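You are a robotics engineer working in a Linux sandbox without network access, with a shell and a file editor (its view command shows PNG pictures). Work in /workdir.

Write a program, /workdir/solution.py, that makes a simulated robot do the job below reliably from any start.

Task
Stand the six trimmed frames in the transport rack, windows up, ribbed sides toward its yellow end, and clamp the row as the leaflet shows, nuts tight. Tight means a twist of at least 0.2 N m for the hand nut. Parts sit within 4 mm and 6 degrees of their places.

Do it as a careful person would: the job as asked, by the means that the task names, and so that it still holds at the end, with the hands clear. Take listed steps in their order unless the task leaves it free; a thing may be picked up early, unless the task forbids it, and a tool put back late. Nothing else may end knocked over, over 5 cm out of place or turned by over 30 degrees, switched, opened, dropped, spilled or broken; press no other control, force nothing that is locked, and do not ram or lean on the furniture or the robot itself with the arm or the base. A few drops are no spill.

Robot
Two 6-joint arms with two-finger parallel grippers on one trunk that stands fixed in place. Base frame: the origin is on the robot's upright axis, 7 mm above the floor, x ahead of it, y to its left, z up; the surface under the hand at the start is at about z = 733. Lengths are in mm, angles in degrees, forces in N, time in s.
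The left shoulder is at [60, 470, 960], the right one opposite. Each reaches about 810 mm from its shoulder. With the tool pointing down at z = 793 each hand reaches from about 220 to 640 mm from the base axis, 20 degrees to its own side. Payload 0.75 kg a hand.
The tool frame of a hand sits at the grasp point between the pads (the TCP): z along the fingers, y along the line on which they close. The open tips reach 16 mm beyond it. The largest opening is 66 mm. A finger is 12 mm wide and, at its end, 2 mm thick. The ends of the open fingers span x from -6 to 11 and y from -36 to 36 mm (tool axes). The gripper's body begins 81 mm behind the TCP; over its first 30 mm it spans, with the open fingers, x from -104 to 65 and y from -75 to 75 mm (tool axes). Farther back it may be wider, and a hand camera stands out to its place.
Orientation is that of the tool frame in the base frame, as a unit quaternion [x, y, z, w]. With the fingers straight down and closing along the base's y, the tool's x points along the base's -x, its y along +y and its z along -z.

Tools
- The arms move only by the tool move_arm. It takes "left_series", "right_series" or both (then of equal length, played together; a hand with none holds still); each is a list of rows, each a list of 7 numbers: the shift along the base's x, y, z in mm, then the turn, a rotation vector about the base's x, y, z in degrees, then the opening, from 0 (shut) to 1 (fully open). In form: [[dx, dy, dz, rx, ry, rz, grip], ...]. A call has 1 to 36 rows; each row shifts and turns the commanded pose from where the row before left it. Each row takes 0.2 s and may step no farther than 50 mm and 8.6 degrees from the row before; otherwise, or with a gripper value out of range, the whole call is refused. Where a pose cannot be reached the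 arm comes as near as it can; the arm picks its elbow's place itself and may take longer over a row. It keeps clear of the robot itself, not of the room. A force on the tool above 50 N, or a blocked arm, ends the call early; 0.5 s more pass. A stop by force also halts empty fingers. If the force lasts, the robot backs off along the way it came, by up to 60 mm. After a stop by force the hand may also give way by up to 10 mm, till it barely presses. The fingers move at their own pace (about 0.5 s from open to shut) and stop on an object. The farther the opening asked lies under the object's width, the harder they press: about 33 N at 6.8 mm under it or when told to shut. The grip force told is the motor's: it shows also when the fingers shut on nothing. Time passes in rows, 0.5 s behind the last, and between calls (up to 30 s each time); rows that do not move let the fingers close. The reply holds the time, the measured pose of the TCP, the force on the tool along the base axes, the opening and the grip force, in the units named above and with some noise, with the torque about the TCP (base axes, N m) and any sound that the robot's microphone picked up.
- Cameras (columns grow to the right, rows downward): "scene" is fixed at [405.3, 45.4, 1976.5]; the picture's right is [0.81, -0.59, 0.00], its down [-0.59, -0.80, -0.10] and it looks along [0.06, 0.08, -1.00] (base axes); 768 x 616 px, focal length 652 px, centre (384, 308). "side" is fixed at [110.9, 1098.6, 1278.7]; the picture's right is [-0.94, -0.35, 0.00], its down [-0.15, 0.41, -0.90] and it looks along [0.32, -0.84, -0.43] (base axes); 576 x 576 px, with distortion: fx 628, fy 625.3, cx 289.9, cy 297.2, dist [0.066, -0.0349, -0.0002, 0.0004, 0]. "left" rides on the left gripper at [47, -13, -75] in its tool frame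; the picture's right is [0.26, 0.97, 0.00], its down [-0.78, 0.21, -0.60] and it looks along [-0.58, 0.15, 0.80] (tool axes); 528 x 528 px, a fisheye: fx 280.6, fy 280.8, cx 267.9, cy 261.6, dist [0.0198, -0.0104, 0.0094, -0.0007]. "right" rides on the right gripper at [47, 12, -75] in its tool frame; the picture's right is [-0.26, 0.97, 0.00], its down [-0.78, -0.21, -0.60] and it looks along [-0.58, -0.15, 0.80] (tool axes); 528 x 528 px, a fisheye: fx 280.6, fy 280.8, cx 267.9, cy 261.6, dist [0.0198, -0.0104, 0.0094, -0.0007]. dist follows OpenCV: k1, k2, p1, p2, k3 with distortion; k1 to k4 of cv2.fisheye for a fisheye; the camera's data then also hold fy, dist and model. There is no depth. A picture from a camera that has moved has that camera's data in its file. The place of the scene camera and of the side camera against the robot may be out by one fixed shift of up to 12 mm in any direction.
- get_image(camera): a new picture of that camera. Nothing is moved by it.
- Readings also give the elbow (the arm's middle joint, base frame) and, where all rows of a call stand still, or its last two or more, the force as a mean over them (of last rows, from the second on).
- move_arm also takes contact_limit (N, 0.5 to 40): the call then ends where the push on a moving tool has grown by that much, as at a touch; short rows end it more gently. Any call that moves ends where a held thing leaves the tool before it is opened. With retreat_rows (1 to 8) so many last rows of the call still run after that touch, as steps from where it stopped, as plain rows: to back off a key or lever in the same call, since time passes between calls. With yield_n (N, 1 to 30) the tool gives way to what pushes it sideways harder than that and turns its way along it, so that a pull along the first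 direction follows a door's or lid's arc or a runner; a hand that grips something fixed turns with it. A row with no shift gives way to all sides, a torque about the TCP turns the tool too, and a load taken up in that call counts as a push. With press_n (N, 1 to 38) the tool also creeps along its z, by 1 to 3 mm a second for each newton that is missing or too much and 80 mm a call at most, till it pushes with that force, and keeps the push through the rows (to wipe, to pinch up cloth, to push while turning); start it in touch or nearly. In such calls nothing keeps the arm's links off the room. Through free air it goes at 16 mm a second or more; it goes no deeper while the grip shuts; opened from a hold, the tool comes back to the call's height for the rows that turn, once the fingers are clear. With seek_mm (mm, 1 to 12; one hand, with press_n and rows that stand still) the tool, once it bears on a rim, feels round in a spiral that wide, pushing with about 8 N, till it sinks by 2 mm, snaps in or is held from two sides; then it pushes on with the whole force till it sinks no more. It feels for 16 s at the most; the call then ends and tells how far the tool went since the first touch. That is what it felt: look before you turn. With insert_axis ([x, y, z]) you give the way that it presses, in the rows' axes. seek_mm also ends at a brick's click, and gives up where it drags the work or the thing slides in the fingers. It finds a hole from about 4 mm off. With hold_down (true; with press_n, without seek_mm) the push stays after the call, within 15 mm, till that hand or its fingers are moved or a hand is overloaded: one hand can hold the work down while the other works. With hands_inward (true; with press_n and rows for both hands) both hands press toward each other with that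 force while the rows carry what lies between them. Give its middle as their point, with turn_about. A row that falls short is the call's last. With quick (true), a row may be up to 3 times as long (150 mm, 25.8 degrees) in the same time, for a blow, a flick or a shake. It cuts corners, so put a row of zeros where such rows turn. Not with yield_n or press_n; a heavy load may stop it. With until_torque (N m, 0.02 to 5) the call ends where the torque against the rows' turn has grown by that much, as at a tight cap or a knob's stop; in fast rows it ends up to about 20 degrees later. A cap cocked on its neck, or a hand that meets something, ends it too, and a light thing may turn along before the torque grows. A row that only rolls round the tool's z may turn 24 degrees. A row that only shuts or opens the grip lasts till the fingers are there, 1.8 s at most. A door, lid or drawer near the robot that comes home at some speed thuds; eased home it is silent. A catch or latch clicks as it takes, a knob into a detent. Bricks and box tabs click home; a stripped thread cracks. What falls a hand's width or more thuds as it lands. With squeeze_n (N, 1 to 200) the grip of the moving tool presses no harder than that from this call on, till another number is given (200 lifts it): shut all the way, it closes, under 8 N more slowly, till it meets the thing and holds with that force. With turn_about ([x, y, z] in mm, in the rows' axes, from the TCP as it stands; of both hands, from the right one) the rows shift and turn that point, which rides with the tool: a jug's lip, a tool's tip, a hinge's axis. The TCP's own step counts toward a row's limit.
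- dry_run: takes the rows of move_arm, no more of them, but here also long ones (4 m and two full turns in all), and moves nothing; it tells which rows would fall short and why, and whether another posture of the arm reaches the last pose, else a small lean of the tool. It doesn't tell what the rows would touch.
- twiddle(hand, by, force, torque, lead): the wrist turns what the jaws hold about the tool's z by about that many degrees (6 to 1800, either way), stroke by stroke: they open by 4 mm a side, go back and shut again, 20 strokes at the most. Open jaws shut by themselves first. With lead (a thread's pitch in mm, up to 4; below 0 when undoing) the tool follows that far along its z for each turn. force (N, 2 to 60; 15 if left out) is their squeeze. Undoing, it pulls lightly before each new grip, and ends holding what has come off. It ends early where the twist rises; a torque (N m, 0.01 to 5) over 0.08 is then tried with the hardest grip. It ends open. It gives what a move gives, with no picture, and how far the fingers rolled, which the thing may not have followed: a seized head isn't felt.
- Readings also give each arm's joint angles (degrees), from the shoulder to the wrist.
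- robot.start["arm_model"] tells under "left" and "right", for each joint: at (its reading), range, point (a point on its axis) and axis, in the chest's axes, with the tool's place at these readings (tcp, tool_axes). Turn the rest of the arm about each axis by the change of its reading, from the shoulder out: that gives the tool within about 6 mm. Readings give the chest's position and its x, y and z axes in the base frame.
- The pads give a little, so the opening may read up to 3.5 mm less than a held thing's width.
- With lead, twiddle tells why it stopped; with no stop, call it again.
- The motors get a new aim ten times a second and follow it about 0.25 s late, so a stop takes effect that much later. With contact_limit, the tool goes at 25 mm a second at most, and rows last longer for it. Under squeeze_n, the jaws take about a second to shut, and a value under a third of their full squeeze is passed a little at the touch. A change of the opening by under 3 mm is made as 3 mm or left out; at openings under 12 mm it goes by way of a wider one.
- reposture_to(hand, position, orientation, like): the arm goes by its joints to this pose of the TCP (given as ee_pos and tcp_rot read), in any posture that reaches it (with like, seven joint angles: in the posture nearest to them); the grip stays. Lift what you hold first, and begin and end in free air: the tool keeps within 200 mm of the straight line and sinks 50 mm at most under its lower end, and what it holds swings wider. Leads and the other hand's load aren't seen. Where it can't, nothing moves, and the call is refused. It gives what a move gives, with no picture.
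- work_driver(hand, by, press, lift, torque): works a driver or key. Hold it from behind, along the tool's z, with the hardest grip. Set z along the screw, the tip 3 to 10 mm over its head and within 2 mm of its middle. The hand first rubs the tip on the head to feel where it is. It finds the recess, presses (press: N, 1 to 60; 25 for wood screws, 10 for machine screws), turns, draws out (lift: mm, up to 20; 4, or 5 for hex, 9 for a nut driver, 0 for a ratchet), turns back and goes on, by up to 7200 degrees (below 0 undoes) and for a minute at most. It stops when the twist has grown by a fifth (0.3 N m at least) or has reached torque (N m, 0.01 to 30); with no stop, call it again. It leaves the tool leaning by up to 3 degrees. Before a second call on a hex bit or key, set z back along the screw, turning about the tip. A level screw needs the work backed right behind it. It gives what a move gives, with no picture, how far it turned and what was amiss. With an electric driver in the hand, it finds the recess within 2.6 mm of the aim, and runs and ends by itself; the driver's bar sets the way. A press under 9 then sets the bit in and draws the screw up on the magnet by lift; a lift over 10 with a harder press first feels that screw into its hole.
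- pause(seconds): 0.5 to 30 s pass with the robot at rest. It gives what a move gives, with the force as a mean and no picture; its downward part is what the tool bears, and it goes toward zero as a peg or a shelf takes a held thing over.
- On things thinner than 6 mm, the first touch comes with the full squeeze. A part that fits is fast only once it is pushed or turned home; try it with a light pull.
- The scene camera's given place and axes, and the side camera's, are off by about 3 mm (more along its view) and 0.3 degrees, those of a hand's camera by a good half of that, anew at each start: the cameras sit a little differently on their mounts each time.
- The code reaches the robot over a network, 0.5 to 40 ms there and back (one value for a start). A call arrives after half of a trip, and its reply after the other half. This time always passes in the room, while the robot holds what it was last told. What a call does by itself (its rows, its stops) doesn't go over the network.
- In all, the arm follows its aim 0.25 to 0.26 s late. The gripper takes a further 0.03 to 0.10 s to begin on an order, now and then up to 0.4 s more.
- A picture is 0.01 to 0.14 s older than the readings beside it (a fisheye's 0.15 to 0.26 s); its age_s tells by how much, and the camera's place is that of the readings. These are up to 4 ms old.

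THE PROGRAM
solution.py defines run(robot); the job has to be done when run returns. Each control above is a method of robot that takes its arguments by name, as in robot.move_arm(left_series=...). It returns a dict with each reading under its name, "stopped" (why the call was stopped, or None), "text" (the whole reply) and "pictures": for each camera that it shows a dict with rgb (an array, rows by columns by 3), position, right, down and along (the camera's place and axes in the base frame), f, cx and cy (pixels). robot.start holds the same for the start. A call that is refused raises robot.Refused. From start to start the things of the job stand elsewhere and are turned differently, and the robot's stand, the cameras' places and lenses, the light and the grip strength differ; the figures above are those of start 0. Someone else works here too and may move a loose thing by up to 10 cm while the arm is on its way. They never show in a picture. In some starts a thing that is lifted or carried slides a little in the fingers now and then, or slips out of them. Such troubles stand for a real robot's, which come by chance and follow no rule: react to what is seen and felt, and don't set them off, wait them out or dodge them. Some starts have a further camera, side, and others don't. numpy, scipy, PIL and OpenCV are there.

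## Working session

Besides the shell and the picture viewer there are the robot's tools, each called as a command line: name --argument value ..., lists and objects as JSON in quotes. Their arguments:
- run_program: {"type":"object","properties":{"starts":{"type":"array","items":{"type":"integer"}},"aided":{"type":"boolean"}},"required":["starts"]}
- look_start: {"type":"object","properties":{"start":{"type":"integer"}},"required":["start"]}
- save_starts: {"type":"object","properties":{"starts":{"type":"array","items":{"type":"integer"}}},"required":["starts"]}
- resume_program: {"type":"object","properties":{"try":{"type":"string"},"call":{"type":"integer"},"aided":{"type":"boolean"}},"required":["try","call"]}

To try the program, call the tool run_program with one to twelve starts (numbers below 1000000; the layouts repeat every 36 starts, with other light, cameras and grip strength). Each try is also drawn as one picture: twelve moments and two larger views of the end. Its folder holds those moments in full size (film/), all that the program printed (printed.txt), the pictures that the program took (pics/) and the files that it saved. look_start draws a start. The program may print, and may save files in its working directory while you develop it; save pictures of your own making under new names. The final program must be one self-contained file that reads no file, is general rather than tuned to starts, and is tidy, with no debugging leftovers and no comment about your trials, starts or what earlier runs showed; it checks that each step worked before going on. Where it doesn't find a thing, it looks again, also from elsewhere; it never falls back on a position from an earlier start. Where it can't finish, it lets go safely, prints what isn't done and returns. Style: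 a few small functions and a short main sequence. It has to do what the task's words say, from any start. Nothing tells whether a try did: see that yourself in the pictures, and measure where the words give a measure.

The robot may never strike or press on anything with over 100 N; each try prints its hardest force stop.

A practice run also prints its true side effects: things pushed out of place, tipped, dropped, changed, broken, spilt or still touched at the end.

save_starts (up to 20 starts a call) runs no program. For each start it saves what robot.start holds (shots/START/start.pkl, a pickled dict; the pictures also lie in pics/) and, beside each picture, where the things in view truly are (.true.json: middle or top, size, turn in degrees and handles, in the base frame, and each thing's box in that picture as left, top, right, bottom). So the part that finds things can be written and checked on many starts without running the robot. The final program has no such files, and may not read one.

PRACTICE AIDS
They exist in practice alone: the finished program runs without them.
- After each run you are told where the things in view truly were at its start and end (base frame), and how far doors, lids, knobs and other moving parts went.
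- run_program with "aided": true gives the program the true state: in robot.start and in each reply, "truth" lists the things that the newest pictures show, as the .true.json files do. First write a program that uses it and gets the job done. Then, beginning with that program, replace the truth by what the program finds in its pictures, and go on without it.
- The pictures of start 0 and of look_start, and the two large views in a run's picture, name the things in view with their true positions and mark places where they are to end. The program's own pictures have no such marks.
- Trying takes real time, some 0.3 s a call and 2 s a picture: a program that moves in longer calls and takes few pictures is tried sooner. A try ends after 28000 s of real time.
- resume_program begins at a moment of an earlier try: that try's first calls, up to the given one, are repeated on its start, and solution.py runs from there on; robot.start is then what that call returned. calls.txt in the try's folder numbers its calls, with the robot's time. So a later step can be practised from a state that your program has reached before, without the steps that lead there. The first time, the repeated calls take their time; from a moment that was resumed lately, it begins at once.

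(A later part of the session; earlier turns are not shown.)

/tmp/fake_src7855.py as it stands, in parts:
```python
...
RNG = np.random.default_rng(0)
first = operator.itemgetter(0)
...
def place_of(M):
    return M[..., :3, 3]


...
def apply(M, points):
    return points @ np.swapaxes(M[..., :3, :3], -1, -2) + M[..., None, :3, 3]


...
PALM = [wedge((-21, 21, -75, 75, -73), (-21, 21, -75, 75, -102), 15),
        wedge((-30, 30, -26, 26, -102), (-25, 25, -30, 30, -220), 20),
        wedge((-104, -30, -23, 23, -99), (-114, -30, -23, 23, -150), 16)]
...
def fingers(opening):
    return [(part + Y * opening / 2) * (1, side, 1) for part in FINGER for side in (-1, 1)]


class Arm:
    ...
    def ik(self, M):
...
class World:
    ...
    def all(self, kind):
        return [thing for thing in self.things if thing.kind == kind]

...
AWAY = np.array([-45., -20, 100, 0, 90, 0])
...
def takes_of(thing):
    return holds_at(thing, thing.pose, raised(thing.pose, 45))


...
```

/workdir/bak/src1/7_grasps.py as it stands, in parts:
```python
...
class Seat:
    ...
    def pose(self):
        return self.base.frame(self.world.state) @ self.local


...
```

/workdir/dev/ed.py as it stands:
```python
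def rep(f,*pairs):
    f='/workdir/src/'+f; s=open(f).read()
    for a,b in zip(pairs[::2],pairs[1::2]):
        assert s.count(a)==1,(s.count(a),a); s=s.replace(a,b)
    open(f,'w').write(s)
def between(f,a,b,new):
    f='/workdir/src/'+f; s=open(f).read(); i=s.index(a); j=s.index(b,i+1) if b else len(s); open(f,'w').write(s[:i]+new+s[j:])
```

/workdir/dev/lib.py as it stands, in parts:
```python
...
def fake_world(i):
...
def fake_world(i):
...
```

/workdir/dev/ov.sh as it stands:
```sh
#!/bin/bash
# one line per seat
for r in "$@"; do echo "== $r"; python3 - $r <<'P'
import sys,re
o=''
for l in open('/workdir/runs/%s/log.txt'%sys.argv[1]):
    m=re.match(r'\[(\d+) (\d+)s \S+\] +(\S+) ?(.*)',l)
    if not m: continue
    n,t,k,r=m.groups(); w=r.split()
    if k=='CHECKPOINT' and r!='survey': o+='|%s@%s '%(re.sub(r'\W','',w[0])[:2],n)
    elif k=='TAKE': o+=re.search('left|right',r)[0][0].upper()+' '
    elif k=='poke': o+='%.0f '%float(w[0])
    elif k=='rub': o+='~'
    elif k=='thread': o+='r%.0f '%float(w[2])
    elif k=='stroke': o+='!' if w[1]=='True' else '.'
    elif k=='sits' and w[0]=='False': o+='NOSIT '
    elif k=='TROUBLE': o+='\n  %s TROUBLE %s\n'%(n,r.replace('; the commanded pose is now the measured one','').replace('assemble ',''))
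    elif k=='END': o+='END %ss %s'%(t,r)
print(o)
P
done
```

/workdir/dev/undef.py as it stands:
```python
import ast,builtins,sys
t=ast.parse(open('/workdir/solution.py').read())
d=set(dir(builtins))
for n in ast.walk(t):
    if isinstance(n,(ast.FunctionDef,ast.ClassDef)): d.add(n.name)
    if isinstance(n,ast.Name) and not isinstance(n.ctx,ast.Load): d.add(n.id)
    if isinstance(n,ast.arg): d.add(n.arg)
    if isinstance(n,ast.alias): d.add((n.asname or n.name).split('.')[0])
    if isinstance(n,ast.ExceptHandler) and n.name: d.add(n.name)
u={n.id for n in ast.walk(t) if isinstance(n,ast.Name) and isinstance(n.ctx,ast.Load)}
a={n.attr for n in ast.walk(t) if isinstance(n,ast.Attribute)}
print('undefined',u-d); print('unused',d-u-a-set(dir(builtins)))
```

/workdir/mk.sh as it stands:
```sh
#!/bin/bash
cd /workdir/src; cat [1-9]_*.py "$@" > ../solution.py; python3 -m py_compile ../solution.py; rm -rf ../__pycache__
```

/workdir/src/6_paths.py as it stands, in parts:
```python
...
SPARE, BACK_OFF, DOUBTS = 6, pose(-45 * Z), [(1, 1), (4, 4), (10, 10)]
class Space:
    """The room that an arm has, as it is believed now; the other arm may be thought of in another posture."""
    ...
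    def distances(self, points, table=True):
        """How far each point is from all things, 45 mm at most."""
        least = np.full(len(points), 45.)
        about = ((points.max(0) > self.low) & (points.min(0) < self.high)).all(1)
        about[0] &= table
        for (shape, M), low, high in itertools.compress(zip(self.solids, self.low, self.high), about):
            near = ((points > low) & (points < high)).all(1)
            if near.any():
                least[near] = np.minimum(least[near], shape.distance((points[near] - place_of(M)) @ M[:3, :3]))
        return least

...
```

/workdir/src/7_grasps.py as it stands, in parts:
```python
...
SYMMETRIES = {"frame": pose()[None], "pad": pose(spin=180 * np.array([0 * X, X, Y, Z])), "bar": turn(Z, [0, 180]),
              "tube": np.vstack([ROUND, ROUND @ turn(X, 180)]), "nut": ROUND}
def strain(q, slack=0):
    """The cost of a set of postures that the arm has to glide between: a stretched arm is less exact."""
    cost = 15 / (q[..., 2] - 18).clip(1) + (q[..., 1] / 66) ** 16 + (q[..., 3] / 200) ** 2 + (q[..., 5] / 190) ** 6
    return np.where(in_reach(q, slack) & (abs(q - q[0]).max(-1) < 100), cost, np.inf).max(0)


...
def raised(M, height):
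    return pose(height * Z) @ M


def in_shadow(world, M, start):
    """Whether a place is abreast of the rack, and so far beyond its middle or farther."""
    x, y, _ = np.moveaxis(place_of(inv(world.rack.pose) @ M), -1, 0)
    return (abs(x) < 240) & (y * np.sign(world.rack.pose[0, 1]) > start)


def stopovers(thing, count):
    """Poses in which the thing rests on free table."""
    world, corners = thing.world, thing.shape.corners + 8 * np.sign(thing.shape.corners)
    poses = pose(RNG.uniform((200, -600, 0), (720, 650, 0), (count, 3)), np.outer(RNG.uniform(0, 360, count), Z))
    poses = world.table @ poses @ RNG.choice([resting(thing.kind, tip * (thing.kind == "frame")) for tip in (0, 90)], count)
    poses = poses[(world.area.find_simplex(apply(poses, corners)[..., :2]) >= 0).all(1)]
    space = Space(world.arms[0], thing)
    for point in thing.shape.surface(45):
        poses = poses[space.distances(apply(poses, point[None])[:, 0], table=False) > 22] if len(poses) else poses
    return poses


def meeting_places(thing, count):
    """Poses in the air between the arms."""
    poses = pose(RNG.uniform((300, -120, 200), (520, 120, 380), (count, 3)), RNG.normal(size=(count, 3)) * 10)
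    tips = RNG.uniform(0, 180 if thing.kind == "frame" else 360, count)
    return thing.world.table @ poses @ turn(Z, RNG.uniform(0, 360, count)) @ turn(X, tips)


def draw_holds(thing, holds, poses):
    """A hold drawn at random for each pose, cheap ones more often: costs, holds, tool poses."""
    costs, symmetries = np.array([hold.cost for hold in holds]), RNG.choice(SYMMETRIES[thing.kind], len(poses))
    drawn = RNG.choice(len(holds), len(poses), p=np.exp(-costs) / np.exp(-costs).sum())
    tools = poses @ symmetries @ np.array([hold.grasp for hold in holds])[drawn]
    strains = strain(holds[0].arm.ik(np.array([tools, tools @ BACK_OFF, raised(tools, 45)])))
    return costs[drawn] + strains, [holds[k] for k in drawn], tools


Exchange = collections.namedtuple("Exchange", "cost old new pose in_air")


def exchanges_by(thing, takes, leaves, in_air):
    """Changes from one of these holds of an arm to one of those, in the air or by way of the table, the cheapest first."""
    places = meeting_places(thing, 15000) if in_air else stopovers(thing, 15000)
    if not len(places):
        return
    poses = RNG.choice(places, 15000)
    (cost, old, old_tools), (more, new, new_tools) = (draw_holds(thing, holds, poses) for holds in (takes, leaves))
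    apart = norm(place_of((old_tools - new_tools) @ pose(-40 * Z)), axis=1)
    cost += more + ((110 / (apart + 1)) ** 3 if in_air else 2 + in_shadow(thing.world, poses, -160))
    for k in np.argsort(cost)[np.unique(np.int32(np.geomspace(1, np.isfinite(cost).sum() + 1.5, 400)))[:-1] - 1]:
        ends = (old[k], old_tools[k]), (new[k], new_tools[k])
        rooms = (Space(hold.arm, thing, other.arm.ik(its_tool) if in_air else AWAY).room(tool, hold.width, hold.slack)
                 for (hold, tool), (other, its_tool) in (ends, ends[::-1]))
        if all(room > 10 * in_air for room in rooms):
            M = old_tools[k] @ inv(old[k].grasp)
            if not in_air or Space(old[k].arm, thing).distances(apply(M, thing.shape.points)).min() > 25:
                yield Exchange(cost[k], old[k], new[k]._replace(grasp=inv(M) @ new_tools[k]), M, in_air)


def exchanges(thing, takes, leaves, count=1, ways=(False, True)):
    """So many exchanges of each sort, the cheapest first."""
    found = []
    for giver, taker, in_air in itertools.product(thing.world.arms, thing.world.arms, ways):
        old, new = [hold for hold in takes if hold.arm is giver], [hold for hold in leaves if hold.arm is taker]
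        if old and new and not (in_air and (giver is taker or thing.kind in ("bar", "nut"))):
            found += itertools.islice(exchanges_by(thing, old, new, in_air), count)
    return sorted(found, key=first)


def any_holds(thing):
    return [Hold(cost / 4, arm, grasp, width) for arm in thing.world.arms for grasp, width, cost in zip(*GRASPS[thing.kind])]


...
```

```bash
cd /workdir/src && PYTHONPATH=../dev python3 - <<'E'
from ed import *
between('7_grasps.py','def draw_holds(','def exchanges(','''def draw_holds(thing, holds, poses):
    """Draw holds for these poses, cheap ones more often; of those that may work: which pose, cost, hold, tool pose."""
    arm, costs = holds[0].arm, np.array([hold.cost for hold in holds])
    which = np.repeat(np.arange(len(poses)), 1 + 6000 // (len(poses) + 10))
    drawn = RNG.choice(len(holds), len(which), p=np.exp(-costs) / np.exp(-costs).sum())
    tools = poses[which] @ RNG.choice(SYMMETRIES[thing.kind], len(which)) @ np.array([hold.grasp for hold in holds])[drawn]
    cost = costs[drawn] + strain(arm.ik(np.array([tools, tools @ BACK_OFF, raised(tools, 45)])))
    some, space, room = np.flatnonzero(np.isfinite(cost)), Space(arm, thing), np.full(len(cost), 45.)
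    for point in RNG.choice(np.vstack(PALM + fingers(40)[4:]), 60):
        room[some] = np.minimum(room[some], space.distances(apply(tools[some], point[None])[:, 0]))
        some = some[room[some] > 6]
    return which[some], cost[some] + 10 / room[some], [holds[k] for k in drawn[some]], tools[some]


Exchange = collections.namedtuple("Exchange", "cost old new pose in_air")


def exchanges_by(thing, takes, leaves, in_air):
    """Changes from one of these holds of an arm to one of those, in the air or by way of the table, the cheapest first."""
    poses = meeting_places(thing, 8000) if in_air else stopovers(thing, 15000)
    which, cost, olds, old_tools = draw_holds(thing, takes, poses)
    cost += 0 if in_air else 1.5 + in_shadow(thing.world, poses[which], -160)
    pairs, more, news, new_tools = draw_holds(thing, leaves, poses[which])
    apart = norm(place_of((old_tools[pairs] - new_tools) @ pose(-40 * Z)), axis=1)
    cost = cost[pairs] + more + in_air * (110 / (apart + 1)) ** 3
    for k in np.argsort(cost)[np.unique(np.int32(np.geomspace(1, len(cost) + 1.5, 300)))[:-1] - 1]:
        (old, old_tool), (new, new_tool) = ends = (olds[pairs[k]], old_tools[pairs[k]]), (news[k], new_tools[k])
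        rooms = (Space(hold.arm, thing, other.arm.ik(its_tool) if in_air else AWAY).room(tool, hold.width, hold.slack)
                 for (hold, tool), (other, its_tool) in (ends, ends[::-1]))
        if all(room > 10 * in_air for room in rooms):
            M = old_tool @ inv(old.grasp)
            if not in_air or Space(old.arm, thing).distances(apply(M, thing.shape.points)).min() > 25:
                yield Exchange(cost[k], old, new._replace(grasp=inv(M) @ new_tool), M, in_air)


''')
rep('7_grasps.py'," > 22] if len(poses) else poses"," > 22]")
rep('6_paths.py',"((points.max(0) > self.low) & (points.min(0) < self.high))","((points.max(0, initial=-1e9) > self.low) & (points.min(0, initial=1e9) < self.high))")
E
cd /workdir; cat > /tmp/t1.py <<'E'
exec(open('/workdir/dev/lib.py').read())
w=fake_world(35); thing=t=max(w.all('nut'),key=lambda t:t.pose[0,3])
h=min(takes_of(t).values(),key=first)
print(draw_holds(t,[h],np.zeros((0,4,4))))
t0=time.time(); r=exchanges(t,[h],any_holds(t),ways=[False]); print(time.time()-t0,[(x.cost,place_of(x.pose)) for x in r])
E
python3 /tmp/t1.py;  (V=1 K="frame tube" python3 dev/fake.py "[33]") > /tmp/a.txt 2>&1 & cd /workdir; (V=1 K="nut" python3 dev/fake.py "[35,33]") > /tmp/b.txt 2>&1; wait; cat /tmp/a.txt /tmp/b.txt | cut -c1-300
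```

```text
(array([], dtype=int64), array([], dtype=float64), [], array([], shape=(0, 4, 4), dtype=float64))
0.6704182624816895 [(np.float64(6.400141784284269), array([696.1 , 486.9 , 749.02]))]
33  fL fLL fL fLR^ fRR fR p p tL tLR^ b n n  60/740
35  fL f f f f f p p t t b nL nLR Tl42Tr19 13/318
33  f f f f f f p p t t b nL nLR Tl22Tr14 8/235
```

```bash
cd /workdir; ./mk.sh hook.py exp3.py; python3 dev/undef.py; cp src/* bak/src5/
```

```text
undefined set()
unused {'_', 'persistent_id', '__getattr__', 'persistent_load', 'files'}
```

run_program --starts '[0,1,2,5,6,7,9,11,14,15]' --aided true

```text
start 0: the program ran to its end; ended at 2666 s after 1438 calls; force stops 0; side effects: none; picture: runs/027_start0/film.png
truly, at the start (base frame, mm): transport rack middle [503.0, 78.0, 828.0], turned -92.0 degrees; trimmed frame middle [507.0, 354.0, 808.0], turned -6.0 degrees; trimmed frame middle [461.0, 425.0, 808.0], turned 177.0 degrees; trimmed frame middle [478.0, 510.0, 808.0], turned -3.0 degrees; trimmed frame middle [521.0, 621.0, 808.0], turned 157.0 degrees; trimmed frame middle [366.0, -274.0, 751.0], turned 96.0 degrees; trimmed frame middle [642.0, -257.0, 751.0], turned -22.0 degrees; foam pad middle [362.0, 228.0, 778.0], turned -1.0 degrees; spacer tube middle [319.0, 591.0, 821.0], turned -88.0 degrees; foam pad middle [367.0, 23.0, 778.0], turned 1.0 degrees; spacer tube middle [321.0, 531.0, 821.0], turned -88.0 degrees; hold-down bar middle [306.0, 116.0, 741.0], turned -85.0 degrees; hand nut middle [283.0, 351.0, 741.0], turned -136.0 degrees; hand nut middle [312.0, 415.0, 741.0], turned 14.0 degrees; peg board middle [320.0, 561.0, 753.0], turned -88.0 degrees; leaflet middle [782.0, 247.0, 866.0], turned -93.0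 degrees
truly, at the end (base frame, mm): transport rack middle [499.0, 77.0, 828.0], turned -92.0 degrees; trimmed frame middle [497.0, 181.0, 821.0], turned -2.0 degrees; trimmed frame middle [495.0, 139.0, 821.0], turned -2.0 degrees; trimmed frame middle [493.0, 97.0, 821.0], turned -2.0 degrees; trimmed frame middle [491.0, 55.0, 821.0], turned -2.0 degrees; trimmed frame middle [489.0, 13.0, 821.0], turned -2.0 degrees; trimmed frame middle [488.0, -29.0, 821.0], turned -2.0 degrees; foam pad middle [505.0, 215.0, 791.0], turned 87.0 degrees; spacer tube middle [492.0, -90.0, 824.0], turned 162.0 degrees; foam pad middle [492.0, -62.0, 791.0], turned -92.0 degrees; spacer tube middle [506.0, 245.0, 824.0], turned -134.0 degrees; hold-down bar middle [499.0, 78.0, 904.0], turned -92.0 degrees; hand nut middle [506.0, 245.0, 920.0], turned -72.0 degrees; hand nut middle [492.0, -91.0, 920.0], turned -130.0 degrees; peg board middle [320.0, 561.0, 753.0], turned -88.0 degrees; spacer block middle [499.0, -713.0, 759.0], turned -89.0 degrees
Trouble: the left arm has no room at its goal
The row is clamped.

start 1: the program ran to its end; ended at 2702 s after 1454 calls; force stops 0; side effects: none; picture: runs/027_start1/film.png
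truly, at the start (base frame, mm): transport rack middle [516.0, 12.0, 832.0], turned -74.0 degrees; trimmed frame middle [480.0, 289.0, 812.0], turned 4.0 degrees; trimmed frame middle [438.0, 353.0, 812.0], turned -168.0 degrees; trimmed frame middle [414.0, 426.0, 812.0], turned 12.0 degrees; trimmed frame middle [428.0, 511.0, 812.0], turned -174.0 degrees; trimmed frame middle [405.0, -390.0, 755.0], turned 99.0 degrees; trimmed frame middle [677.0, -321.0, 755.0], turned -160.0 degrees; foam pad middle [280.0, 139.0, 782.0], turned 12.0 degrees; spacer tube middle [230.0, 444.0, 826.0], turned -59.0 degrees; foam pad middle [338.0, -49.0, 782.0], turned -4.0 degrees; spacer tube middle [261.0, 393.0, 826.0], turned -59.0 degrees; hold-down bar middle [244.0, 37.0, 745.0], turned -83.0 degrees; hand nut middle [218.0, 254.0, 745.0], turned 105.0 degrees; hand nut middle [342.0, 239.0, 745.0], turned 112.0 degrees; peg board middle [245.0, 419.0, 757.0], turned -59.0 degrees; leaflet middle [750.0, 84.0, 870.0], turned -83.0 degrees
truly, at the end (base frame, mm): transport rack middle [511.0, 10.0, 832.0], turned -76.0 degrees; trimmed frame middle [480.0, 110.0, 825.0], turned 14.0 degrees; trimmed frame middle [490.0, 70.0, 825.0], turned 14.0 degrees; trimmed frame middle [500.0, 29.0, 825.0], turned 14.0 degrees; trimmed frame middle [510.0, -12.0, 825.0], turned 14.0 degrees; trimmed frame middle [531.0, -93.0, 825.0], turned 14.0 degrees; trimmed frame middle [521.0, -52.0, 825.0], turned 14.0 degrees; foam pad middle [478.0, 145.0, 795.0], turned 104.0 degrees; spacer tube middle [551.0, -153.0, 829.0], turned 142.0 degrees; foam pad middle [545.0, -124.0, 795.0], turned -76.0 degrees; spacer tube middle [471.0, 174.0, 829.0], turned -79.0 degrees; hold-down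 bar middle [511.0, 11.0, 909.0], turned 104.0 degrees; hand nut middle [551.0, -153.0, 925.0], turned 129.0 degrees; hand nut middle [471.0, 173.0, 925.0], turned -174.0 degrees
Trouble: stopped in row 9 (left hand): the held thing left the tool; the commanded pose is now the measured one
The row is clamped.

start 2: the program ran to its end; ended at 3799 s after 1932 calls; force stops 3, the hardest at 50 N; side effects: none; picture: runs/027_start2/film.png
truly, at the start (base frame, mm): transport rack middle [578.0, -31.0, 843.0], turned -91.0 degrees; trimmed frame middle [556.0, 228.0, 823.0], turned -9.0 degrees; trimmed frame middle [574.0, 309.0, 823.0], turned 178.0 degrees; trimmed frame middle [557.0, 376.0, 823.0], turned -5.0 degrees; trimmed frame middle [655.0, 468.0, 823.0], turned -176.0 degrees; trimmed frame middle [426.0, -354.0, 766.0], turned -84.0 degrees; trimmed frame middle [654.0, -419.0, 766.0], turned -168.0 degrees; foam pad middle [414.0, 172.0, 793.0], turned -5.0 degrees; spacer tube middle [368.0, 407.0, 837.0], turned -89.0 degrees; foam pad middle [426.0, -113.0, 793.0], turned -4.0 degrees; spacer tube middle [369.0, 347.0, 837.0], turned -89.0 degrees; hold-down bar middle [338.0, -8.0, 756.0], turned -97.0 degrees; hand nut middle [348.0, 264.0, 756.0], turned -101.0 degrees; hand nut middle [452.0, 455.0, 756.0], turned -87.0 degrees; peg board middle [368.0, 377.0, 768.0], turned -89.0 degrees
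truly, at the end (base frame, mm): transport rack middle [595.0, -26.0, 843.0], turned -93.0 degrees; trimmed frame middle [592.0, 80.0, 836.0], turned -2.0 degrees; trimmed frame middle [592.0, 38.0, 836.0], turned -2.0 degrees; trimmed frame middle [590.0, -5.0, 836.0], turned -2.0 degrees; trimmed frame middle [588.0, -46.0, 836.0], turned -3.0 degrees; trimmed frame middle [586.0, -88.0, 836.0], turned -3.0 degrees; trimmed frame middle [584.0, -131.0, 836.0], turned -3.0 degrees; foam pad middle [602.0, 112.0, 806.0], turned 87.0 degrees; spacer tube middle [588.0, -194.0, 840.0], turned -145.0 degrees; foam pad middle [590.0, -165.0, 806.0], turned -92.0 degrees; spacer tube middle [603.0, 141.0, 840.0], turned -120.0 degrees; hold-down bar middle [595.0, -25.0, 920.0], turned -92.0 degrees; hand nut middle [603.0, 142.0, 936.0], turned -104.0 degrees; hand nut middle [588.0, -194.0, 936.0], turned -179.0 degrees; red knob middle [444.0, 850.0, 758.0], turned -90.0 degrees
Trouble: stopped in row 5 (right hand): the force on the tool passed its limit at 50 N (the readings are from after the stop); the commanded pose is now the measured one
Trouble: a rack is not where it should be
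The row is clamped.

start 5: the program ran to its end; ended at 3865 s after 2018 calls; force stops 0; side effects: none; picture: runs/027_start5/film.png
truly, at the start (base frame, mm): transport rack middle [512.0, -42.0, 840.0], turned -90.0 degrees; trimmed frame middle [566.0, 200.0, 820.0], turned 8.0 degrees; trimmed frame middle [541.0, 278.0, 820.0], turned 177.0 degrees; trimmed frame middle [528.0, 356.0, 820.0], turned -2.0 degrees; trimmed frame middle [533.0, 421.0, 820.0], turned 176.0 degrees; trimmed frame middle [321.0, -434.0, 763.0], turned -96.0 degrees; trimmed frame middle [596.0, -381.0, 763.0], turned -140.0 degrees; foam pad middle [370.0, 109.0, 790.0], turned -2.0 degrees; spacer tube middle [359.0, 315.0, 833.0], turned -97.0 degrees; foam pad middle [352.0, -93.0, 790.0], turned -10.0 degrees; spacer tube middle [351.0, 255.0, 833.0], turned -97.0 degrees; hold-down bar middle [290.0, -24.0, 753.0], turned -95.0 degrees; hand nut middle [346.0, 449.0, 753.0], turned 49.0 degrees; hand nut middle [445.0, 521.0, 753.0], turned -84.0 degrees; peg board middle [355.0, 285.0, 765.0], turned -97.0 degrees
truly, at the end (base frame, mm): transport rack middle [509.0, -43.0, 840.0], turned -91.0 degrees; trimmed frame middle [506.0, 62.0, 833.0], turned -1.0 degrees; trimmed frame middle [505.0, 20.0, 833.0], turned -1.0 degrees; trimmed frame middle [504.0, -22.0, 833.0], turned -1.0 degrees; trimmed frame middle [503.0, -64.0, 833.0], turned -1.0 degrees; trimmed frame middle [501.0, -148.0, 833.0], turned -1.0 degrees; trimmed frame middle [502.0, -106.0, 833.0], turned -1.0 degrees; foam pad middle [513.0, 96.0, 803.0], turned 88.0 degrees; spacer tube middle [505.0, -210.0, 836.0], turned -126.0 degrees; foam pad middle [506.0,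 -181.0, 803.0], turned -91.0 degrees; spacer tube middle [514.0, 125.0, 836.0], turned -98.0 degrees; hold-down bar middle [510.0, -43.0, 916.0], turned -92.0 degrees; hand nut middle [514.0, 125.0, 932.0], turned -53.0 degrees; hand nut middle [505.0, -211.0, 932.0], turned 132.0 degrees; spacer block middle [420.0, -868.0, 771.0], turned -94.0 degrees
Trouble: a pad does not sit in its place
Trouble: a rack is not where it should be
Trouble: a pad does not sit in its place
The row is clamped.

start 6: the program ran to its end; ended at 2084 s after 1035 calls; force stops 0; side effects: none; picture: runs/027_start6/film.png
truly, at the start (base frame, mm): transport rack middle [573.0, 42.0, 843.0], turned -97.0 degrees; trimmed frame middle [578.0, 286.0, 823.0], turned -2.0 degrees; trimmed frame middle [574.0, 346.0, 823.0], turned 175.0 degrees; trimmed frame middle [578.0, 415.0, 823.0], turned -4.0 degrees; trimmed frame middle [612.0, 478.0, 823.0], turned 180.0 degrees; trimmed frame middle [415.0, -326.0, 766.0], turned 83.0 degrees; trimmed frame middle [690.0, -316.0, 766.0], turned -72.0 degrees; foam pad middle [424.0, 148.0, 793.0], turned -11.0 degrees; spacer tube middle [406.0, 382.0, 836.0], turned -85.0 degrees; foam pad middle [398.0, -76.0, 793.0], turned 0.0 degrees; spacer tube middle [411.0, 322.0, 836.0], turned -85.0 degrees; hold-down bar middle [346.0, -7.0, 756.0], turned -93.0 degrees; hand nut middle [426.0, 453.0, 756.0], turned 133.0 degrees; hand nut middle [503.0, 585.0, 756.0], turned -81.0 degrees; peg board middle [409.0, 352.0, 768.0], turned -85.0 degrees
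truly, at the end (base frame, mm): transport rack middle [554.0, 28.0, 843.0], turned -89.0 degrees; trimmed frame middle [547.0, 134.0, 836.0], turned 1.0 degrees; trimmed frame middle [548.0, 91.0, 836.0], turned 1.0 degrees; trimmed frame middle [548.0, 50.0, 836.0], turned 1.0 degrees; trimmed frame middle [549.0, 7.0, 836.0], turned 0.0 degrees; trimmed frame middle [549.0, -76.0, 836.0], turned 1.0 degrees; trimmed frame middle [549.0, -35.0, 836.0], turned 1.0 degrees; foam pad middle [552.0, 166.0, 806.0], turned 90.0 degrees; spacer tube middle [556.0, -139.0, 839.0], turned -173.0 degrees; foam pad middle [557.0, -110.0, 806.0], turned -89.0 degrees; spacer tube middle [552.0, 196.0, 839.0], turned -85.0 degrees; hold-down bar middle [567.0, 51.0, 928.0], turned -91.0 degrees; hand nut middle [426.0, 453.0, 756.0], turned 133.0 degrees; hand nut middle [503.0, 585.0, 756.0], turned -81.0 degrees; spacer block middle [498.0, -805.0, 774.0], turned -92.0 degrees
Trouble: a frame is not where it should be
Trouble: stopped in row 6 (left hand): the held thing left the tool; the commanded pose is now the measured one
Trouble: a bar is not where it should be
Trouble: a bar is not where it should be

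start 7: the program ran to its end; ended at 2940 s after 1597 calls; force stops 0; side effects: none; picture: runs/027_start7/film.png
truly, at the start (base frame, mm): transport rack middle [570.0, -23.0, 831.0], turned -99.0 degrees; trimmed frame middle [558.0, 209.0, 811.0], turned -11.0 degrees; trimmed frame middle [613.0, 275.0, 811.0], turned 170.0 degrees; trimmed frame middle [664.0, 332.0, 811.0], turned -6.0 degrees; trimmed frame middle [644.0, 412.0, 811.0], turned 161.0 degrees; trimmed frame middle [326.0, -382.0, 754.0], turned 91.0 degrees; trimmed frame middle [575.0, -379.0, 754.0], turned 11.0 degrees; foam pad middle [401.0, 101.0, 781.0], turned -3.0 degrees; spacer tube middle [394.0, 369.0, 824.0], turned -98.0 degrees; foam pad middle [409.0, -116.0, 781.0], turned -15.0 degrees; spacer tube middle [385.0, 310.0, 824.0], turned -98.0 degrees; hold-down bar middle [322.0, -20.0, 744.0], turned 77.0 degrees; hand nut middle [464.0, 356.0, 744.0], turned 158.0 degrees; hand nut middle [348.0, 224.0, 744.0], turned 120.0 degrees; red knob middle [524.0, 825.0, 746.0], turned -97.0 degrees; white cog middle [634.0, 817.0, 746.0], turned -97.0 degrees
truly, at the end (base frame, mm): transport rack middle [565.0, -19.0, 831.0], turned -99.0 degrees; trimmed frame middle [576.0, 85.0, 824.0], turned -9.0 degrees; trimmed frame middle [570.0, 43.0, 824.0], turned -9.0 degrees; trimmed frame middle [563.0, 2.0, 824.0], turned -9.0 degrees; trimmed frame middle [557.0, -39.0, 824.0], turned -9.0 degrees; trimmed frame middle [543.0, -122.0, 824.0], turned -9.0 degrees; trimmed frame middle [550.0, -80.0, 824.0], turned -9.0 degrees; foam pad middle [589.0, 117.0, 794.0], turned 81.0 degrees; spacer tube middle [540.0, -185.0, 827.0], turned -122.0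 degrees; foam pad middle [545.0, -157.0, 794.0], turned -99.0 degrees; spacer tube middle [592.0, 146.0, 827.0], turned 172.0 degrees; hold-down bar middle [566.0, -20.0, 907.0], turned 81.0 degrees; hand nut middle [592.0, 147.0, 923.0], turned 70.0 degrees; hand nut middle [539.0, -185.0, 923.0], turned 89.0 degrees; spacer block middle [401.0, -870.0, 762.0], turned -97.0 degrees
Trouble: stopped in row 7 (right hand): the held thing left the tool; the commanded pose is now the measured one
Trouble: stopped in row 21 (right hand): the held thing left the tool; the commanded pose is now the measured one
The row is clamped.

start 9: the program ran to its end; ended at 2182 s after 1040 calls; force stops 0; side effects: none; picture: runs/027_start9/film.png
truly, at the start (base frame, mm): transport rack middle [487.0, 42.0, 840.0], turned -81.0 degrees; trimmed frame middle [422.0, 261.0, 820.0], turned 12.0 degrees; trimmed frame middle [493.0, 387.0, 820.0], turned -169.0 degrees; trimmed frame middle [406.0, 431.0, 820.0], turned 11.0 degrees; trimmed frame middle [468.0, 539.0, 820.0], turned -148.0 degrees; trimmed frame middle [401.0, -287.0, 763.0], turned -76.0 degrees; trimmed frame middle [683.0, -267.0, 763.0], turned 179.0 degrees; foam pad middle [304.0, 118.0, 790.0], turned 14.0 degrees; spacer tube middle [230.0, 462.0, 833.0], turned -92.0 degrees; foam pad middle [362.0, -74.0, 790.0], turned 6.0 degrees; spacer tube middle [228.0, 402.0, 833.0], turned -92.0 degrees; hold-down bar middle [271.0, 16.0, 753.0], turned -80.0 degrees; hand nut middle [222.0, 283.0, 753.0], turned 9.0 degrees; hand nut middle [330.0, 343.0, 753.0], turned -173.0 degrees; peg board middle [229.0, 432.0, 765.0], turned -92.0 degrees
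truly, at the end (base frame, mm): transport rack middle [487.0, 42.0, 840.0], turned -81.0 degrees; trimmed frame middle [465.0, 144.0, 833.0], turned 9.0 degrees; trimmed frame middle [472.0, 102.0, 833.0], turned 9.0 degrees; trimmed frame middle [479.0, 61.0, 833.0], turned 9.0 degrees; trimmed frame middle [485.0, 20.0, 833.0], turned 9.0 degrees; trimmed frame middle [492.0, -21.0, 833.0], turned 9.0 degrees; trimmed frame middle [498.0, -63.0, 833.0], turned 9.0 degrees; foam pad middle [465.0, 179.0, 803.0], turned 99.0 degrees; spacer tube middle [514.0, -123.0, 836.0], turned -132.0 degrees; foam pad middle [511.0, -95.0, 803.0], turned -81.0 degrees; spacer tube middle [461.0, 208.0, 836.0], turned -148.0 degrees; hold-down bar middle [487.0, 42.0, 916.0], turned -81.0 degrees; hand nut middle [222.0, 283.0, 753.0], turned 9.0 degrees; hand nut middle [295.0, 274.0, 753.0], turned -154.0 degrees; red knob middle [212.0, 880.0, 755.0], turned -79.0 degrees; white cog middle [318.0, 907.0, 755.0], turned 101.0 degrees
Trouble: a pad does not sit in its place
Trouble: a pad does not sit in its place
Trouble: a pad does not sit in its place
Trouble: a nut is not where it should be

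start 11: the program ran to its end; ended at 2898 s after 1500 calls; force stops 0; side effects: none; picture: runs/027_start11/film.png
truly, at the start (base frame, mm): transport rack middle [568.0, -122.0, 844.0], turned -76.0 degrees; trimmed frame middle [459.0, 90.0, 824.0], turned 14.0 degrees; trimmed frame middle [470.0, 169.0, 824.0], turned -162.0 degrees; trimmed frame middle [477.0, 245.0, 824.0], turned 14.0 degrees; trimmed frame middle [420.0, 350.0, 824.0], turned 171.0 degrees; trimmed frame middle [524.0, -511.0, 767.0], turned 12.0 degrees; trimmed frame middle [747.0, -400.0, 767.0], turned -76.0 degrees; foam pad middle [407.0, -68.0, 794.0], turned 23.0 degrees; spacer tube middle [242.0, 223.0, 838.0], turned -60.0 degrees; foam pad middle [448.0, -307.0, 794.0], turned 20.0 degrees; spacer tube middle [272.0, 171.0, 838.0], turned -60.0 degrees; hold-down bar middle [329.0, -199.0, 757.0], turned -74.0 degrees; hand nut middle [299.0, 60.0, 757.0], turned -155.0 degrees; hand nut middle [276.0, 325.0, 757.0], turned 108.0 degrees; peg board middle [257.0, 197.0, 769.0], turned -60.0 degrees; leaflet middle [774.0, 49.0, 882.0], turned -79.0 degrees
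truly, at the end (base frame, mm): transport rack middle [565.0, -122.0, 844.0], turned -75.0 degrees; trimmed frame middle [532.0, -22.0, 837.0], turned 15.0 degrees; trimmed frame middle [543.0, -63.0, 837.0], turned 15.0 degrees; trimmed frame middle [554.0, -103.0, 837.0], turned 15.0 degrees; trimmed frame middle [565.0, -144.0, 837.0], turned 15.0 degrees; trimmed frame middle [585.0, -225.0, 837.0], turned 15.0 degrees; trimmed frame middle [576.0, -184.0, 837.0], turned 15.0 degrees; foam pad middle [531.0, 12.0, 807.0], turned 105.0 degrees; spacer tube middle [609.0, -284.0, 841.0], turned -110.0 degrees; foam pad middle [602.0, -256.0, 807.0], turned -75.0 degrees; spacer tube middle [522.0, 40.0, 841.0], turned -28.0 degrees; hold-down bar middle [565.0, -123.0, 921.0], turned 105.0 degrees; hand nut middle [522.0, 40.0, 937.0], turned 77.0 degrees; hand nut middle [609.0, -284.0, 937.0], turned -37.0 degrees; white cog middle [335.0, 708.0, 759.0], turned -77.0 degrees
truly, parts that move: brown sample box right front ear turns from 90 (shut) to 0 (open) degrees: -0 at the start, -0 to -0 on the way, -0 at the end
The row is clamped.

start 14: the program ran to its end; ended at 3119 s after 1648 calls; force stops 0; side effects: none; picture: runs/027_start14/film.png
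truly, at the start (base frame, mm): transport rack middle [532.0, 12.0, 832.0], turned -89.0 degrees; trimmed frame middle [567.0, 242.0, 812.0], turned 7.0 degrees; trimmed frame middle [580.0, 325.0, 812.0], turned -179.0 degrees; trimmed frame middle [583.0, 402.0, 812.0], turned 5.0 degrees; trimmed frame middle [529.0, 504.0, 812.0], turned -180.0 degrees; trimmed frame middle [421.0, -330.0, 755.0], turned -82.0 degrees; trimmed frame middle [748.0, -293.0, 755.0], turned 80.0 degrees; foam pad middle [386.0, 150.0, 782.0], turned 12.0 degrees; spacer tube middle [361.0, 477.0, 826.0], turned -107.0 degrees; foam pad middle [369.0, -95.0, 782.0], turned -1.0 degrees; spacer tube middle [344.0, 419.0, 826.0], turned -107.0 degrees; hold-down bar middle [306.0, 46.0, 745.0], turned -89.0 degrees; hand nut middle [301.0, 275.0, 745.0], turned 61.0 degrees; hand nut middle [371.0, 305.0, 745.0], turned -156.0 degrees; peg board middle [353.0, 448.0, 757.0], turned -107.0 degrees
truly, at the end (base frame, mm): transport rack middle [527.0, 12.0, 832.0], turned -88.0 degrees; trimmed frame middle [517.0, 118.0, 825.0], turned 2.0 degrees; trimmed frame middle [519.0, 74.0, 825.0], turned 2.0 degrees; trimmed frame middle [520.0, 32.0, 825.0], turned 2.0 degrees; trimmed frame middle [522.0, -8.0, 825.0], turned 2.0 degrees; trimmed frame middle [523.0, -50.0, 825.0], turned 2.0 degrees; trimmed frame middle [524.0, -93.0, 825.0], turned 2.0 degrees; foam pad middle [521.0, 151.0, 795.0], turned 92.0 degrees; spacer tube middle [534.0, -156.0, 829.0], turned 54.0 degrees; foam pad middle [533.0, -126.0, 795.0], turned -88.0 degrees; spacer tube middle [521.0, 180.0, 829.0], turned -138.0 degrees; hold-down bar middle [528.0, 12.0, 909.0], turned -88.0 degrees; hand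 nut middle [533.0, -155.0, 925.0], turned -97.0 degrees; hand nut middle [521.0, 180.0, 925.0], turned 166.0 degrees; peg board middle [350.0, 449.0, 757.0], turned -106.0 degrees
Trouble: a pad does not sit in its place
The row is clamped.

start 15: the program ran to its end; ended at 3126 s after 1642 calls; force stops 1, the hardest at 50 N; side effects: none; picture: runs/027_start15/film.png
truly, at the start (base frame, mm): transport rack middle [585.0, -22.0, 826.0], turned -80.0 degrees; trimmed frame middle [499.0, 189.0, 806.0], turned 13.0 degrees; trimmed frame middle [473.0, 261.0, 806.0], turned -168.0 degrees; trimmed frame middle [452.0, 320.0, 806.0], turned 17.0 degrees; trimmed frame middle [489.0, 420.0, 806.0], turned -159.0 degrees; trimmed frame middle [485.0, -453.0, 749.0], turned -66.0 degrees; trimmed frame middle [729.0, -347.0, 749.0], turned 53.0 degrees; foam pad middle [416.0, 39.0, 776.0], turned 14.0 degrees; spacer tube middle [303.0, 287.0, 819.0], turned -78.0 degrees; foam pad middle [442.0, -235.0, 776.0], turned 9.0 degrees; spacer tube middle [315.0, 228.0, 819.0], turned -78.0 degrees; hold-down bar middle [334.0, -63.0, 739.0], turned -83.0 degrees; hand nut middle [332.0, 163.0, 739.0], turned -172.0 degrees; hand nut middle [297.0, 378.0, 739.0], turned 93.0 degrees; peg board middle [309.0, 258.0, 751.0], turned -78.0 degrees
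truly, at the end (base frame, mm): transport rack middle [563.0, -4.0, 826.0], turned -75.0 degrees; trimmed frame middle [528.0, 102.0, 820.0], turned 15.0 degrees; trimmed frame middle [538.0, 64.0, 821.0], turned 15.0 degrees; trimmed frame middle [551.0, 15.0, 819.0], turned 15.0 degrees; trimmed frame middle [562.0, -27.0, 819.0], turned 15.0 degrees; trimmed frame middle [584.0, -108.0, 819.0], turned 15.0 degrees; trimmed frame middle [573.0, -67.0, 819.0], turned 15.0 degrees; foam pad middle [527.0, 131.0, 789.0], turned 105.0 degrees; spacer tube middle [607.0, -166.0, 822.0], turned 158.0 degrees; foam pad middle [600.0, -138.0, 789.0], turned -75.0 degrees; spacer tube middle [519.0, 159.0, 822.0], turned -68.0 degrees; hold-down bar middle [562.0, -5.0, 903.0], turned -75.0 degrees; hand nut middle [519.0, 158.0, 919.0], turned -159.0 degrees; hand nut middle [606.0, -166.0, 919.0], turned -7.0 degrees; red knob middle [272.0, 766.0, 741.0], turned -78.0 degrees; white cog middle [379.0, 794.0, 741.0], turned -78.0 degrees
Trouble: a rack is not where it should be
The row is clamped.
```

```bash
cd /workdir; dev/ov.sh $(ls runs | grep ^027)
```

```text
== 027_start0
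|fr@55 L 1 |fr@100 L -0 |fr@145 L 0 |fr@201 L ~-0 |fr@253 R L 
  292 TROUBLE the left arm has no room at its goal @ take approach go travel route
|fr@371 R 1 |fr@424 R -0 |pa@474 L 0 |pa@528 R -2 |tu@580 L ~1 |tu@640 L R 1 |ba@717 L 1 |nu@769 L ~2 r8 ~2 r7 ~2 r9 -0 r4 |nu@879 L 0 r0 |ti@937 .......!!|ti@1152 ..............!|ti@1401 .!END 2666s cpu 406
== 027_start1
|fr@55 L 
  74 TROUBLE stopped in row 9 (left hand): the held thing left the tool @ fetch take glide follow play
|fr@129 L -0 |fr@185 L ~-0 |fr@235 L 0 |fr@290 L R ~0 |fr@364 R R ~-0 |fr@441 R 1 |pa@492 L -1 |pa@552 R ~3 |tu@602 L ~~-1 |tu@665 L R ~-0 |ba@743 L 2 |nu@799 L ~2 r10 ~-2 r4 |nu@877 L R ~0 r1 |ti@952 .......!!|ti@1166 .................!!|ti@1432 .!END 2702s cpu 416
== 027_start11
|fr@55 R 1 |fr@111 L R ~0 |fr@184 L R ~1 |fr@262 L R 1 |fr@327 R L R 1 |fr@430 R 1 |pa@487 L 0 |pa@536 R ~2 |tu@592 L ~0 |tu@652 R ~177 ~178 ~1 |ba@748 R 1 |nu@810 L ~-0 r1 |nu@860 L R ~1 r1 |ti@933 ....................!!|ti@1230 ..............!|ti@1476 .!END 2898s cpu 382
== 027_start14
|fr@55 L 0 |fr@103 L L 1 |fr@177 L ~0 |fr@240 L R 1 |fr@315 R -0 |fr@365 R -2 |pa@417 L -0 NOSIT NOSIT NOSIT 
  491 TROUBLE a pad does not sit in its place @ fill
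|pa@546 L -0 |pa@591 R -1 |tu@651 L ~~166 ~~1 |tu@740 L R 0 |ba@818 L ~1 |nu@874 L 0 r9 -0 r11 0 r10 -0 r8 -0 r12 -0 r8 -0 r6 |nu@1045 L R ~5 ~0 r0 |ti@1134 .......!!|ti@1354 ..............!!|ti@1611 .!END 3118s cpu 477
== 027_start15
|fr@55 L -0 |fr@102 L R 0 |fr@170 L R 0 |fr@245 L R 0 |fr@317 R 1 |fr@372 R ~9 0 |pa@449 L L 2 |pa@532 R -2 |tu@589 L ~167 0 |tu@676 L R ~178 ~1 |ba@764 L ~~2 |nu@826 L -0 r13 -2 r8 
  902 TROUBLE a rack is not where it should be @ fill insert confirm

  921 TROUBLE stopped in row 4 (left hand): the force on the tool passed its limit at 50 N (the readings are from after the stop) @ set_down go travel follow play
|nu@976 L -1 r1 |nu@1025 L R ~-0 r3 |ti@1099 .......!!|ti@1324 .................!!|ti@1602 .!END 3126s cpu 475
== 027_start2
|fr@55 L ~0 |fr@107 L R ~10 1 |fr@197 L R 1 |fr@269 L R 1 |fr@345 R 0 |fr@402 R R ~9 0 |pa@508 L L -1 |pa@588 R -1 |tu@647 L ~~-0 |tu@712 L R ~1 |ba@785 R 
  822 TROUBLE stopped in row 5 (right hand): the force on the tool passed its limit at 50 N (the readings are from after the stop) @ poke settle glide follow play

  837 TROUBLE stopped in row 4 (right hand): the force on the tool passed its limit at 50 N (the readings are from after the stop) @ set_down go travel follow play
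|ba@893 R ~~~2 |nu@949 L ~4 r10 ~4 r18 0 r8 ~2 r8 ~8 
  1083 TROUBLE a rack is not where it should be @ fill insert confirm

  1101 TROUBLE stopped in row 4 (left hand): the force on the tool passed its limit at 50 N (the readings are from after the stop) @ set_down go travel follow play
|nu@1156 L ~3 r8 ~2 r0 |nu@1229 L R ~4 r6 ~3 r0 |ti@1330 ..................!|ti@1640 ..............!|ti@1905 .!END 3799s cpu 543
== 027_start5
|fr@55 L 0 |fr@109 L L -1 |fr@189 L -1 |fr@247 L R 1 |fr@318 R R ~0 |fr@397 R -1 |pa@449 L L -1 NOSIT NOSIT NOSIT 
  537 TROUBLE a pad does not sit in its place @ fill
|pa@592 L -1 
  659 TROUBLE a rack is not where it should be @ fill sits confirm
|pa@714 L -1 NOSIT NOSIT NOSIT 
  782 TROUBLE a pad does not sit in its place @ fill
|pa@837 L -0 |pa@886 R -0 |tu@947 L ~0 |tu@1013 L R ~1 |ba@1090 R ~18 ~~1 |nu@1169 L -0 r15 -1 r0 |nu@1234 L R ~5 ~5 ~5 ~5 ~5 ~4 ~4 ~5 ~4 ~2 r8 ~2 r8 ~1 r2 |ti@1510 ..............!!|ti@1768 .......!!|ti@1991 .!END 3865s cpu 657
== 027_start6
|fr@55 L ~-0 |fr@107 L L ~11 ~0 |fr@205 L 2 |fr@257 
  266 TROUBLE a frame is not where it should be @ fill fetch choose examine confirm
|fr@322 L L 1 |fr@397 R L 1 |fr@473 R -1 |pa@522 L 0 |pa@571 R -0 |tu@629 L ~~167 ~-0 |tu@713 L R ~0 |ba@790 L ~4 ~4 ~6 ~20 
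  910 TROUBLE stopped in row 6 (left hand): the held thing left the tool @ fill insert glide follow play
|ba@966 
  972 TROUBLE a bar is not where it should be @ fill fetch choose examine confirm
|ba@1027 
  1033 TROUBLE a bar is not where it should be @ fill fetch choose examine confirm
END 2084s cpu 445
== 027_start7
|fr@55 L 0 |fr@108 L L ~1 |fr@189 L ~11 0 |fr@259 L R 1 |fr@336 R 
  361 TROUBLE stopped in row 7 (right hand): the held thing left the tool @ insert go travel follow play
|fr@416 R -0 |fr@466 R 
  485 TROUBLE stopped in row 21 (right hand): the held thing left the tool @ fetch take glide follow play
|fr@540 R 0 |pa@589 L L 0 |pa@667 R -1 |tu@726 L 1 |tu@782 L R ~-1 |ba@862 R ~0 |nu@921 L -0 r6 ~1 r4 |nu@993 L R ~-0 r0 |ti@1064 ....................!|ti@1344 .......!!|ti@1560 .!!END 2940s cpu 419
== 027_start9
|fr@55 L -0 |fr@103 L 1 |fr@151 L ~1 |fr@213 L ~0 |fr@267 R 0 |fr@322 R R 0 |pa@400 L -1 |pa@451 R -1 NOSIT NOSIT NOSIT 
  519 TROUBLE a pad does not sit in its place @ fill
|pa@574 R -1 NOSIT NOSIT NOSIT 
  632 TROUBLE a pad does not sit in its place @ fill
|pa@687 R -1 NOSIT NOSIT NOSIT 
  749 TROUBLE a pad does not sit in its place @ fill
|pa@804 R -1 |tu@851 L ~0 |tu@907 L R ~1 |ba@978 L 1 |nu@1030 
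  1038 TROUBLE a nut is not where it should be @ fill fetch choose examine confirm
END 2182s cpu 492
```

```bash
cd /workdir; for r in 0 1 2 5 7 11 14 15; do echo == $r; grep -B1 "stroke [0-9]* True" <(grep "stroke\|tighten" runs/027_start$r/log.txt) | grep stroke | sed -E 's/^\[([0-9]+) [^]]*\] +stroke/\1/; s/ +/ /g; s/\[ ?-?16[0-9.]+ +-?[0-9.]+ +/[/; s/\] 0 [-0-9.]+/]/'; done
```

```text
== 0
1123 42 False z 188.4 [189. ] T 3 0 0 -10 0 4 6 1 5 2 6 6 3 0 10 6 -3 4 6 5
1143 42 True z 187.7 [188. ] T 2 2 -2 -6 2 7 8 -2 6 5 5 16 33 57
1151 42 True z 187.6 [187. ] T 52 53
1389 22 False z 189.2 [188. ] T 2 0 1 5 3 4 -5 0 -2 11
1400 22 True z 189.1 [188. ] T 3 15 25 55
1428 42 False z 187.8 [187. ] T 3 5 5 5 5 7 10 6 5 5 3 7 7 8 13 13 5 6 5 3
1436 42 True z 187.8 [187. ] T 53 39
== 1
1138 42 False z 188.2 [190. ] T 0 4 5 1 11 -3 -4 2 5 2 9 0 -2 0 -6 1 -3 1 -6 2
1158 42 True z 187.6 [189. ] T 0 7 5 -3 0 5 4 2 2 2 -4 12 32 63
1165 42 True z 187.6 [188. ] T 93
1410 18 False z 187.8 [188. ] T -2 0 9 0 4 2 2 6
1422 18 True z 187.5 [188. ] T -3 4 4 14 40 66
1431 18 True z 187.3 [188. ] T 19 38 24
1444 12 False z 187.6 [188. ] T 2 7 1 6 11
1451 12 True z 187.8 [188. ] T 99
== 2
1626 18 False z 188.3 [188. ] T 12 10 12 13 9 18 26 50
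1639 18 True z 188.2 [188. ] T 29 34
1892 21 False z 188.8 [189. ] T 9 6 7 6 7 5 3 8 9 6
1904 21 True z 188.6 [188. ] T 7 12 31 48
1919 16 False z 188.0 [188. ] T 25 17 16 2 6 26 25
1928 16 True z 187.8 [188. ] T 29 30
== 5
1744 21 False z 188.6 [188. ] T 0 0 0 2 4 9 -2 3 6 -2
1758 21 True z 188.3 [188. ] T 3 -5 6 5 21 27 46
1767 21 True z 188.2 [187. ] T 14 40 21
1958 41 False z 188.4 [189. ] T 2 1 0 4 -2 -1 3 -3 1 1 8 6 1 1 2 -3 6 0 2 7
1980 41 True z 187.8 [188. ] T 4 0 2 9 -1 1 6 0 2 0 6 8 19 45
1990 41 True z 187.7 [187. ] T 39 20 26 48
2008 21 False z 187.9 [187. ] T 13 2 12 8 0 5 6 10 10 11
2016 21 True z 187.8 [187. ] T 13 49
== 7
1336 16 False z 188.2 [188. ] T 24 4 5 -1 6 13 35
1343 16 True z 188.2 [187. ] T 64
1531 41 False z 188.0 [189. ] T -1 5 0 6 5 1 4 6 6 1 0 0 0 0 1 1 3 5 2 0
1552 41 True z 187.4 [188. ] T 3 5 1 0 6 5 8 4 -2 1 -2 6 24 44
1559 41 True z 187.5 [187. ] T 62
1574 16 False z 187.8 [187. ] T 23 19 10 0 14 17 20
1587 16 True z 187.6 [187. ] T 12 17 23 19 27 37
1594 16 True z 187.8 [187. ] T 63
== 11
1208 15 False z 187.8 [188. ] T 7 -1 4 10 11 28 53
1219 15 True z 187.6 [188. ] T 12 15 28 30 34
1229 15 True z 187.8 [188. ] T 32 26 41
1462 21 False z 188.8 [188. ] T 3 4 1 3 4 2 7 6 6 10
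1475 21 True z 188.8 [188. ] T 0 11 34 64
1487 10 False z 187.9 [188. ] T 8 3 9 11
1497 10 True z 187.8 [188. ] T 32 47
== 14
1321 41 False z 188.9 [190. ] T 5 7 6 6 6 7 -1 5 -1 5 2 2 7 -5 6 5 6 4 5 3
1345 41 True z 188.3 [189. ] T 0 5 2 6 8 3 1 3 -2 5 2 2 6 5 39 31
1353 41 True z 188.3 [188. ] T 56 53
1591 22 False z 188.3 [189. ] T 1 7 4 -2 9 3 3 1 27 3
1602 22 True z 188.0 [188. ] T -1 1 15 26 50
1610 22 True z 188.1 [188. ] T 32 40
1638 41 False z 187.9 [188. ] T 4 4 1 4 0 6 2 1 4 5 3 4 3 -2 2 3 4 8 1 3
1646 41 True z 188.1 [188. ] T 59 30
== 15
1291 41 False z 188.6 [189. ] T 1 5 1 5 3 11 8 6 -2 0 -3 8 3 5 5 6 -5 7 3 -4
1313 41 True z 187.9 [188. ] T 0 3 6 3 3 9 1 6 1 4 7 29 46
1323 41 True z 187.8 [188. ] T 52 32
1580 17 False z 188.5 [188. ] T 4 6 7 10 10 11 9 11
1592 17 True z 188.3 [188. ] T 19 21 25 20 31 39
1601 17 True z 188.4 [188. ] T 47 69
1630 41 False z 188.3 [188. ] T 3 4 4 2 3 1 6 3 2 2 5 3 1 2 3 5 3 6 6 4
1639 41 True z 188.1 [188. ] T 56 64
```

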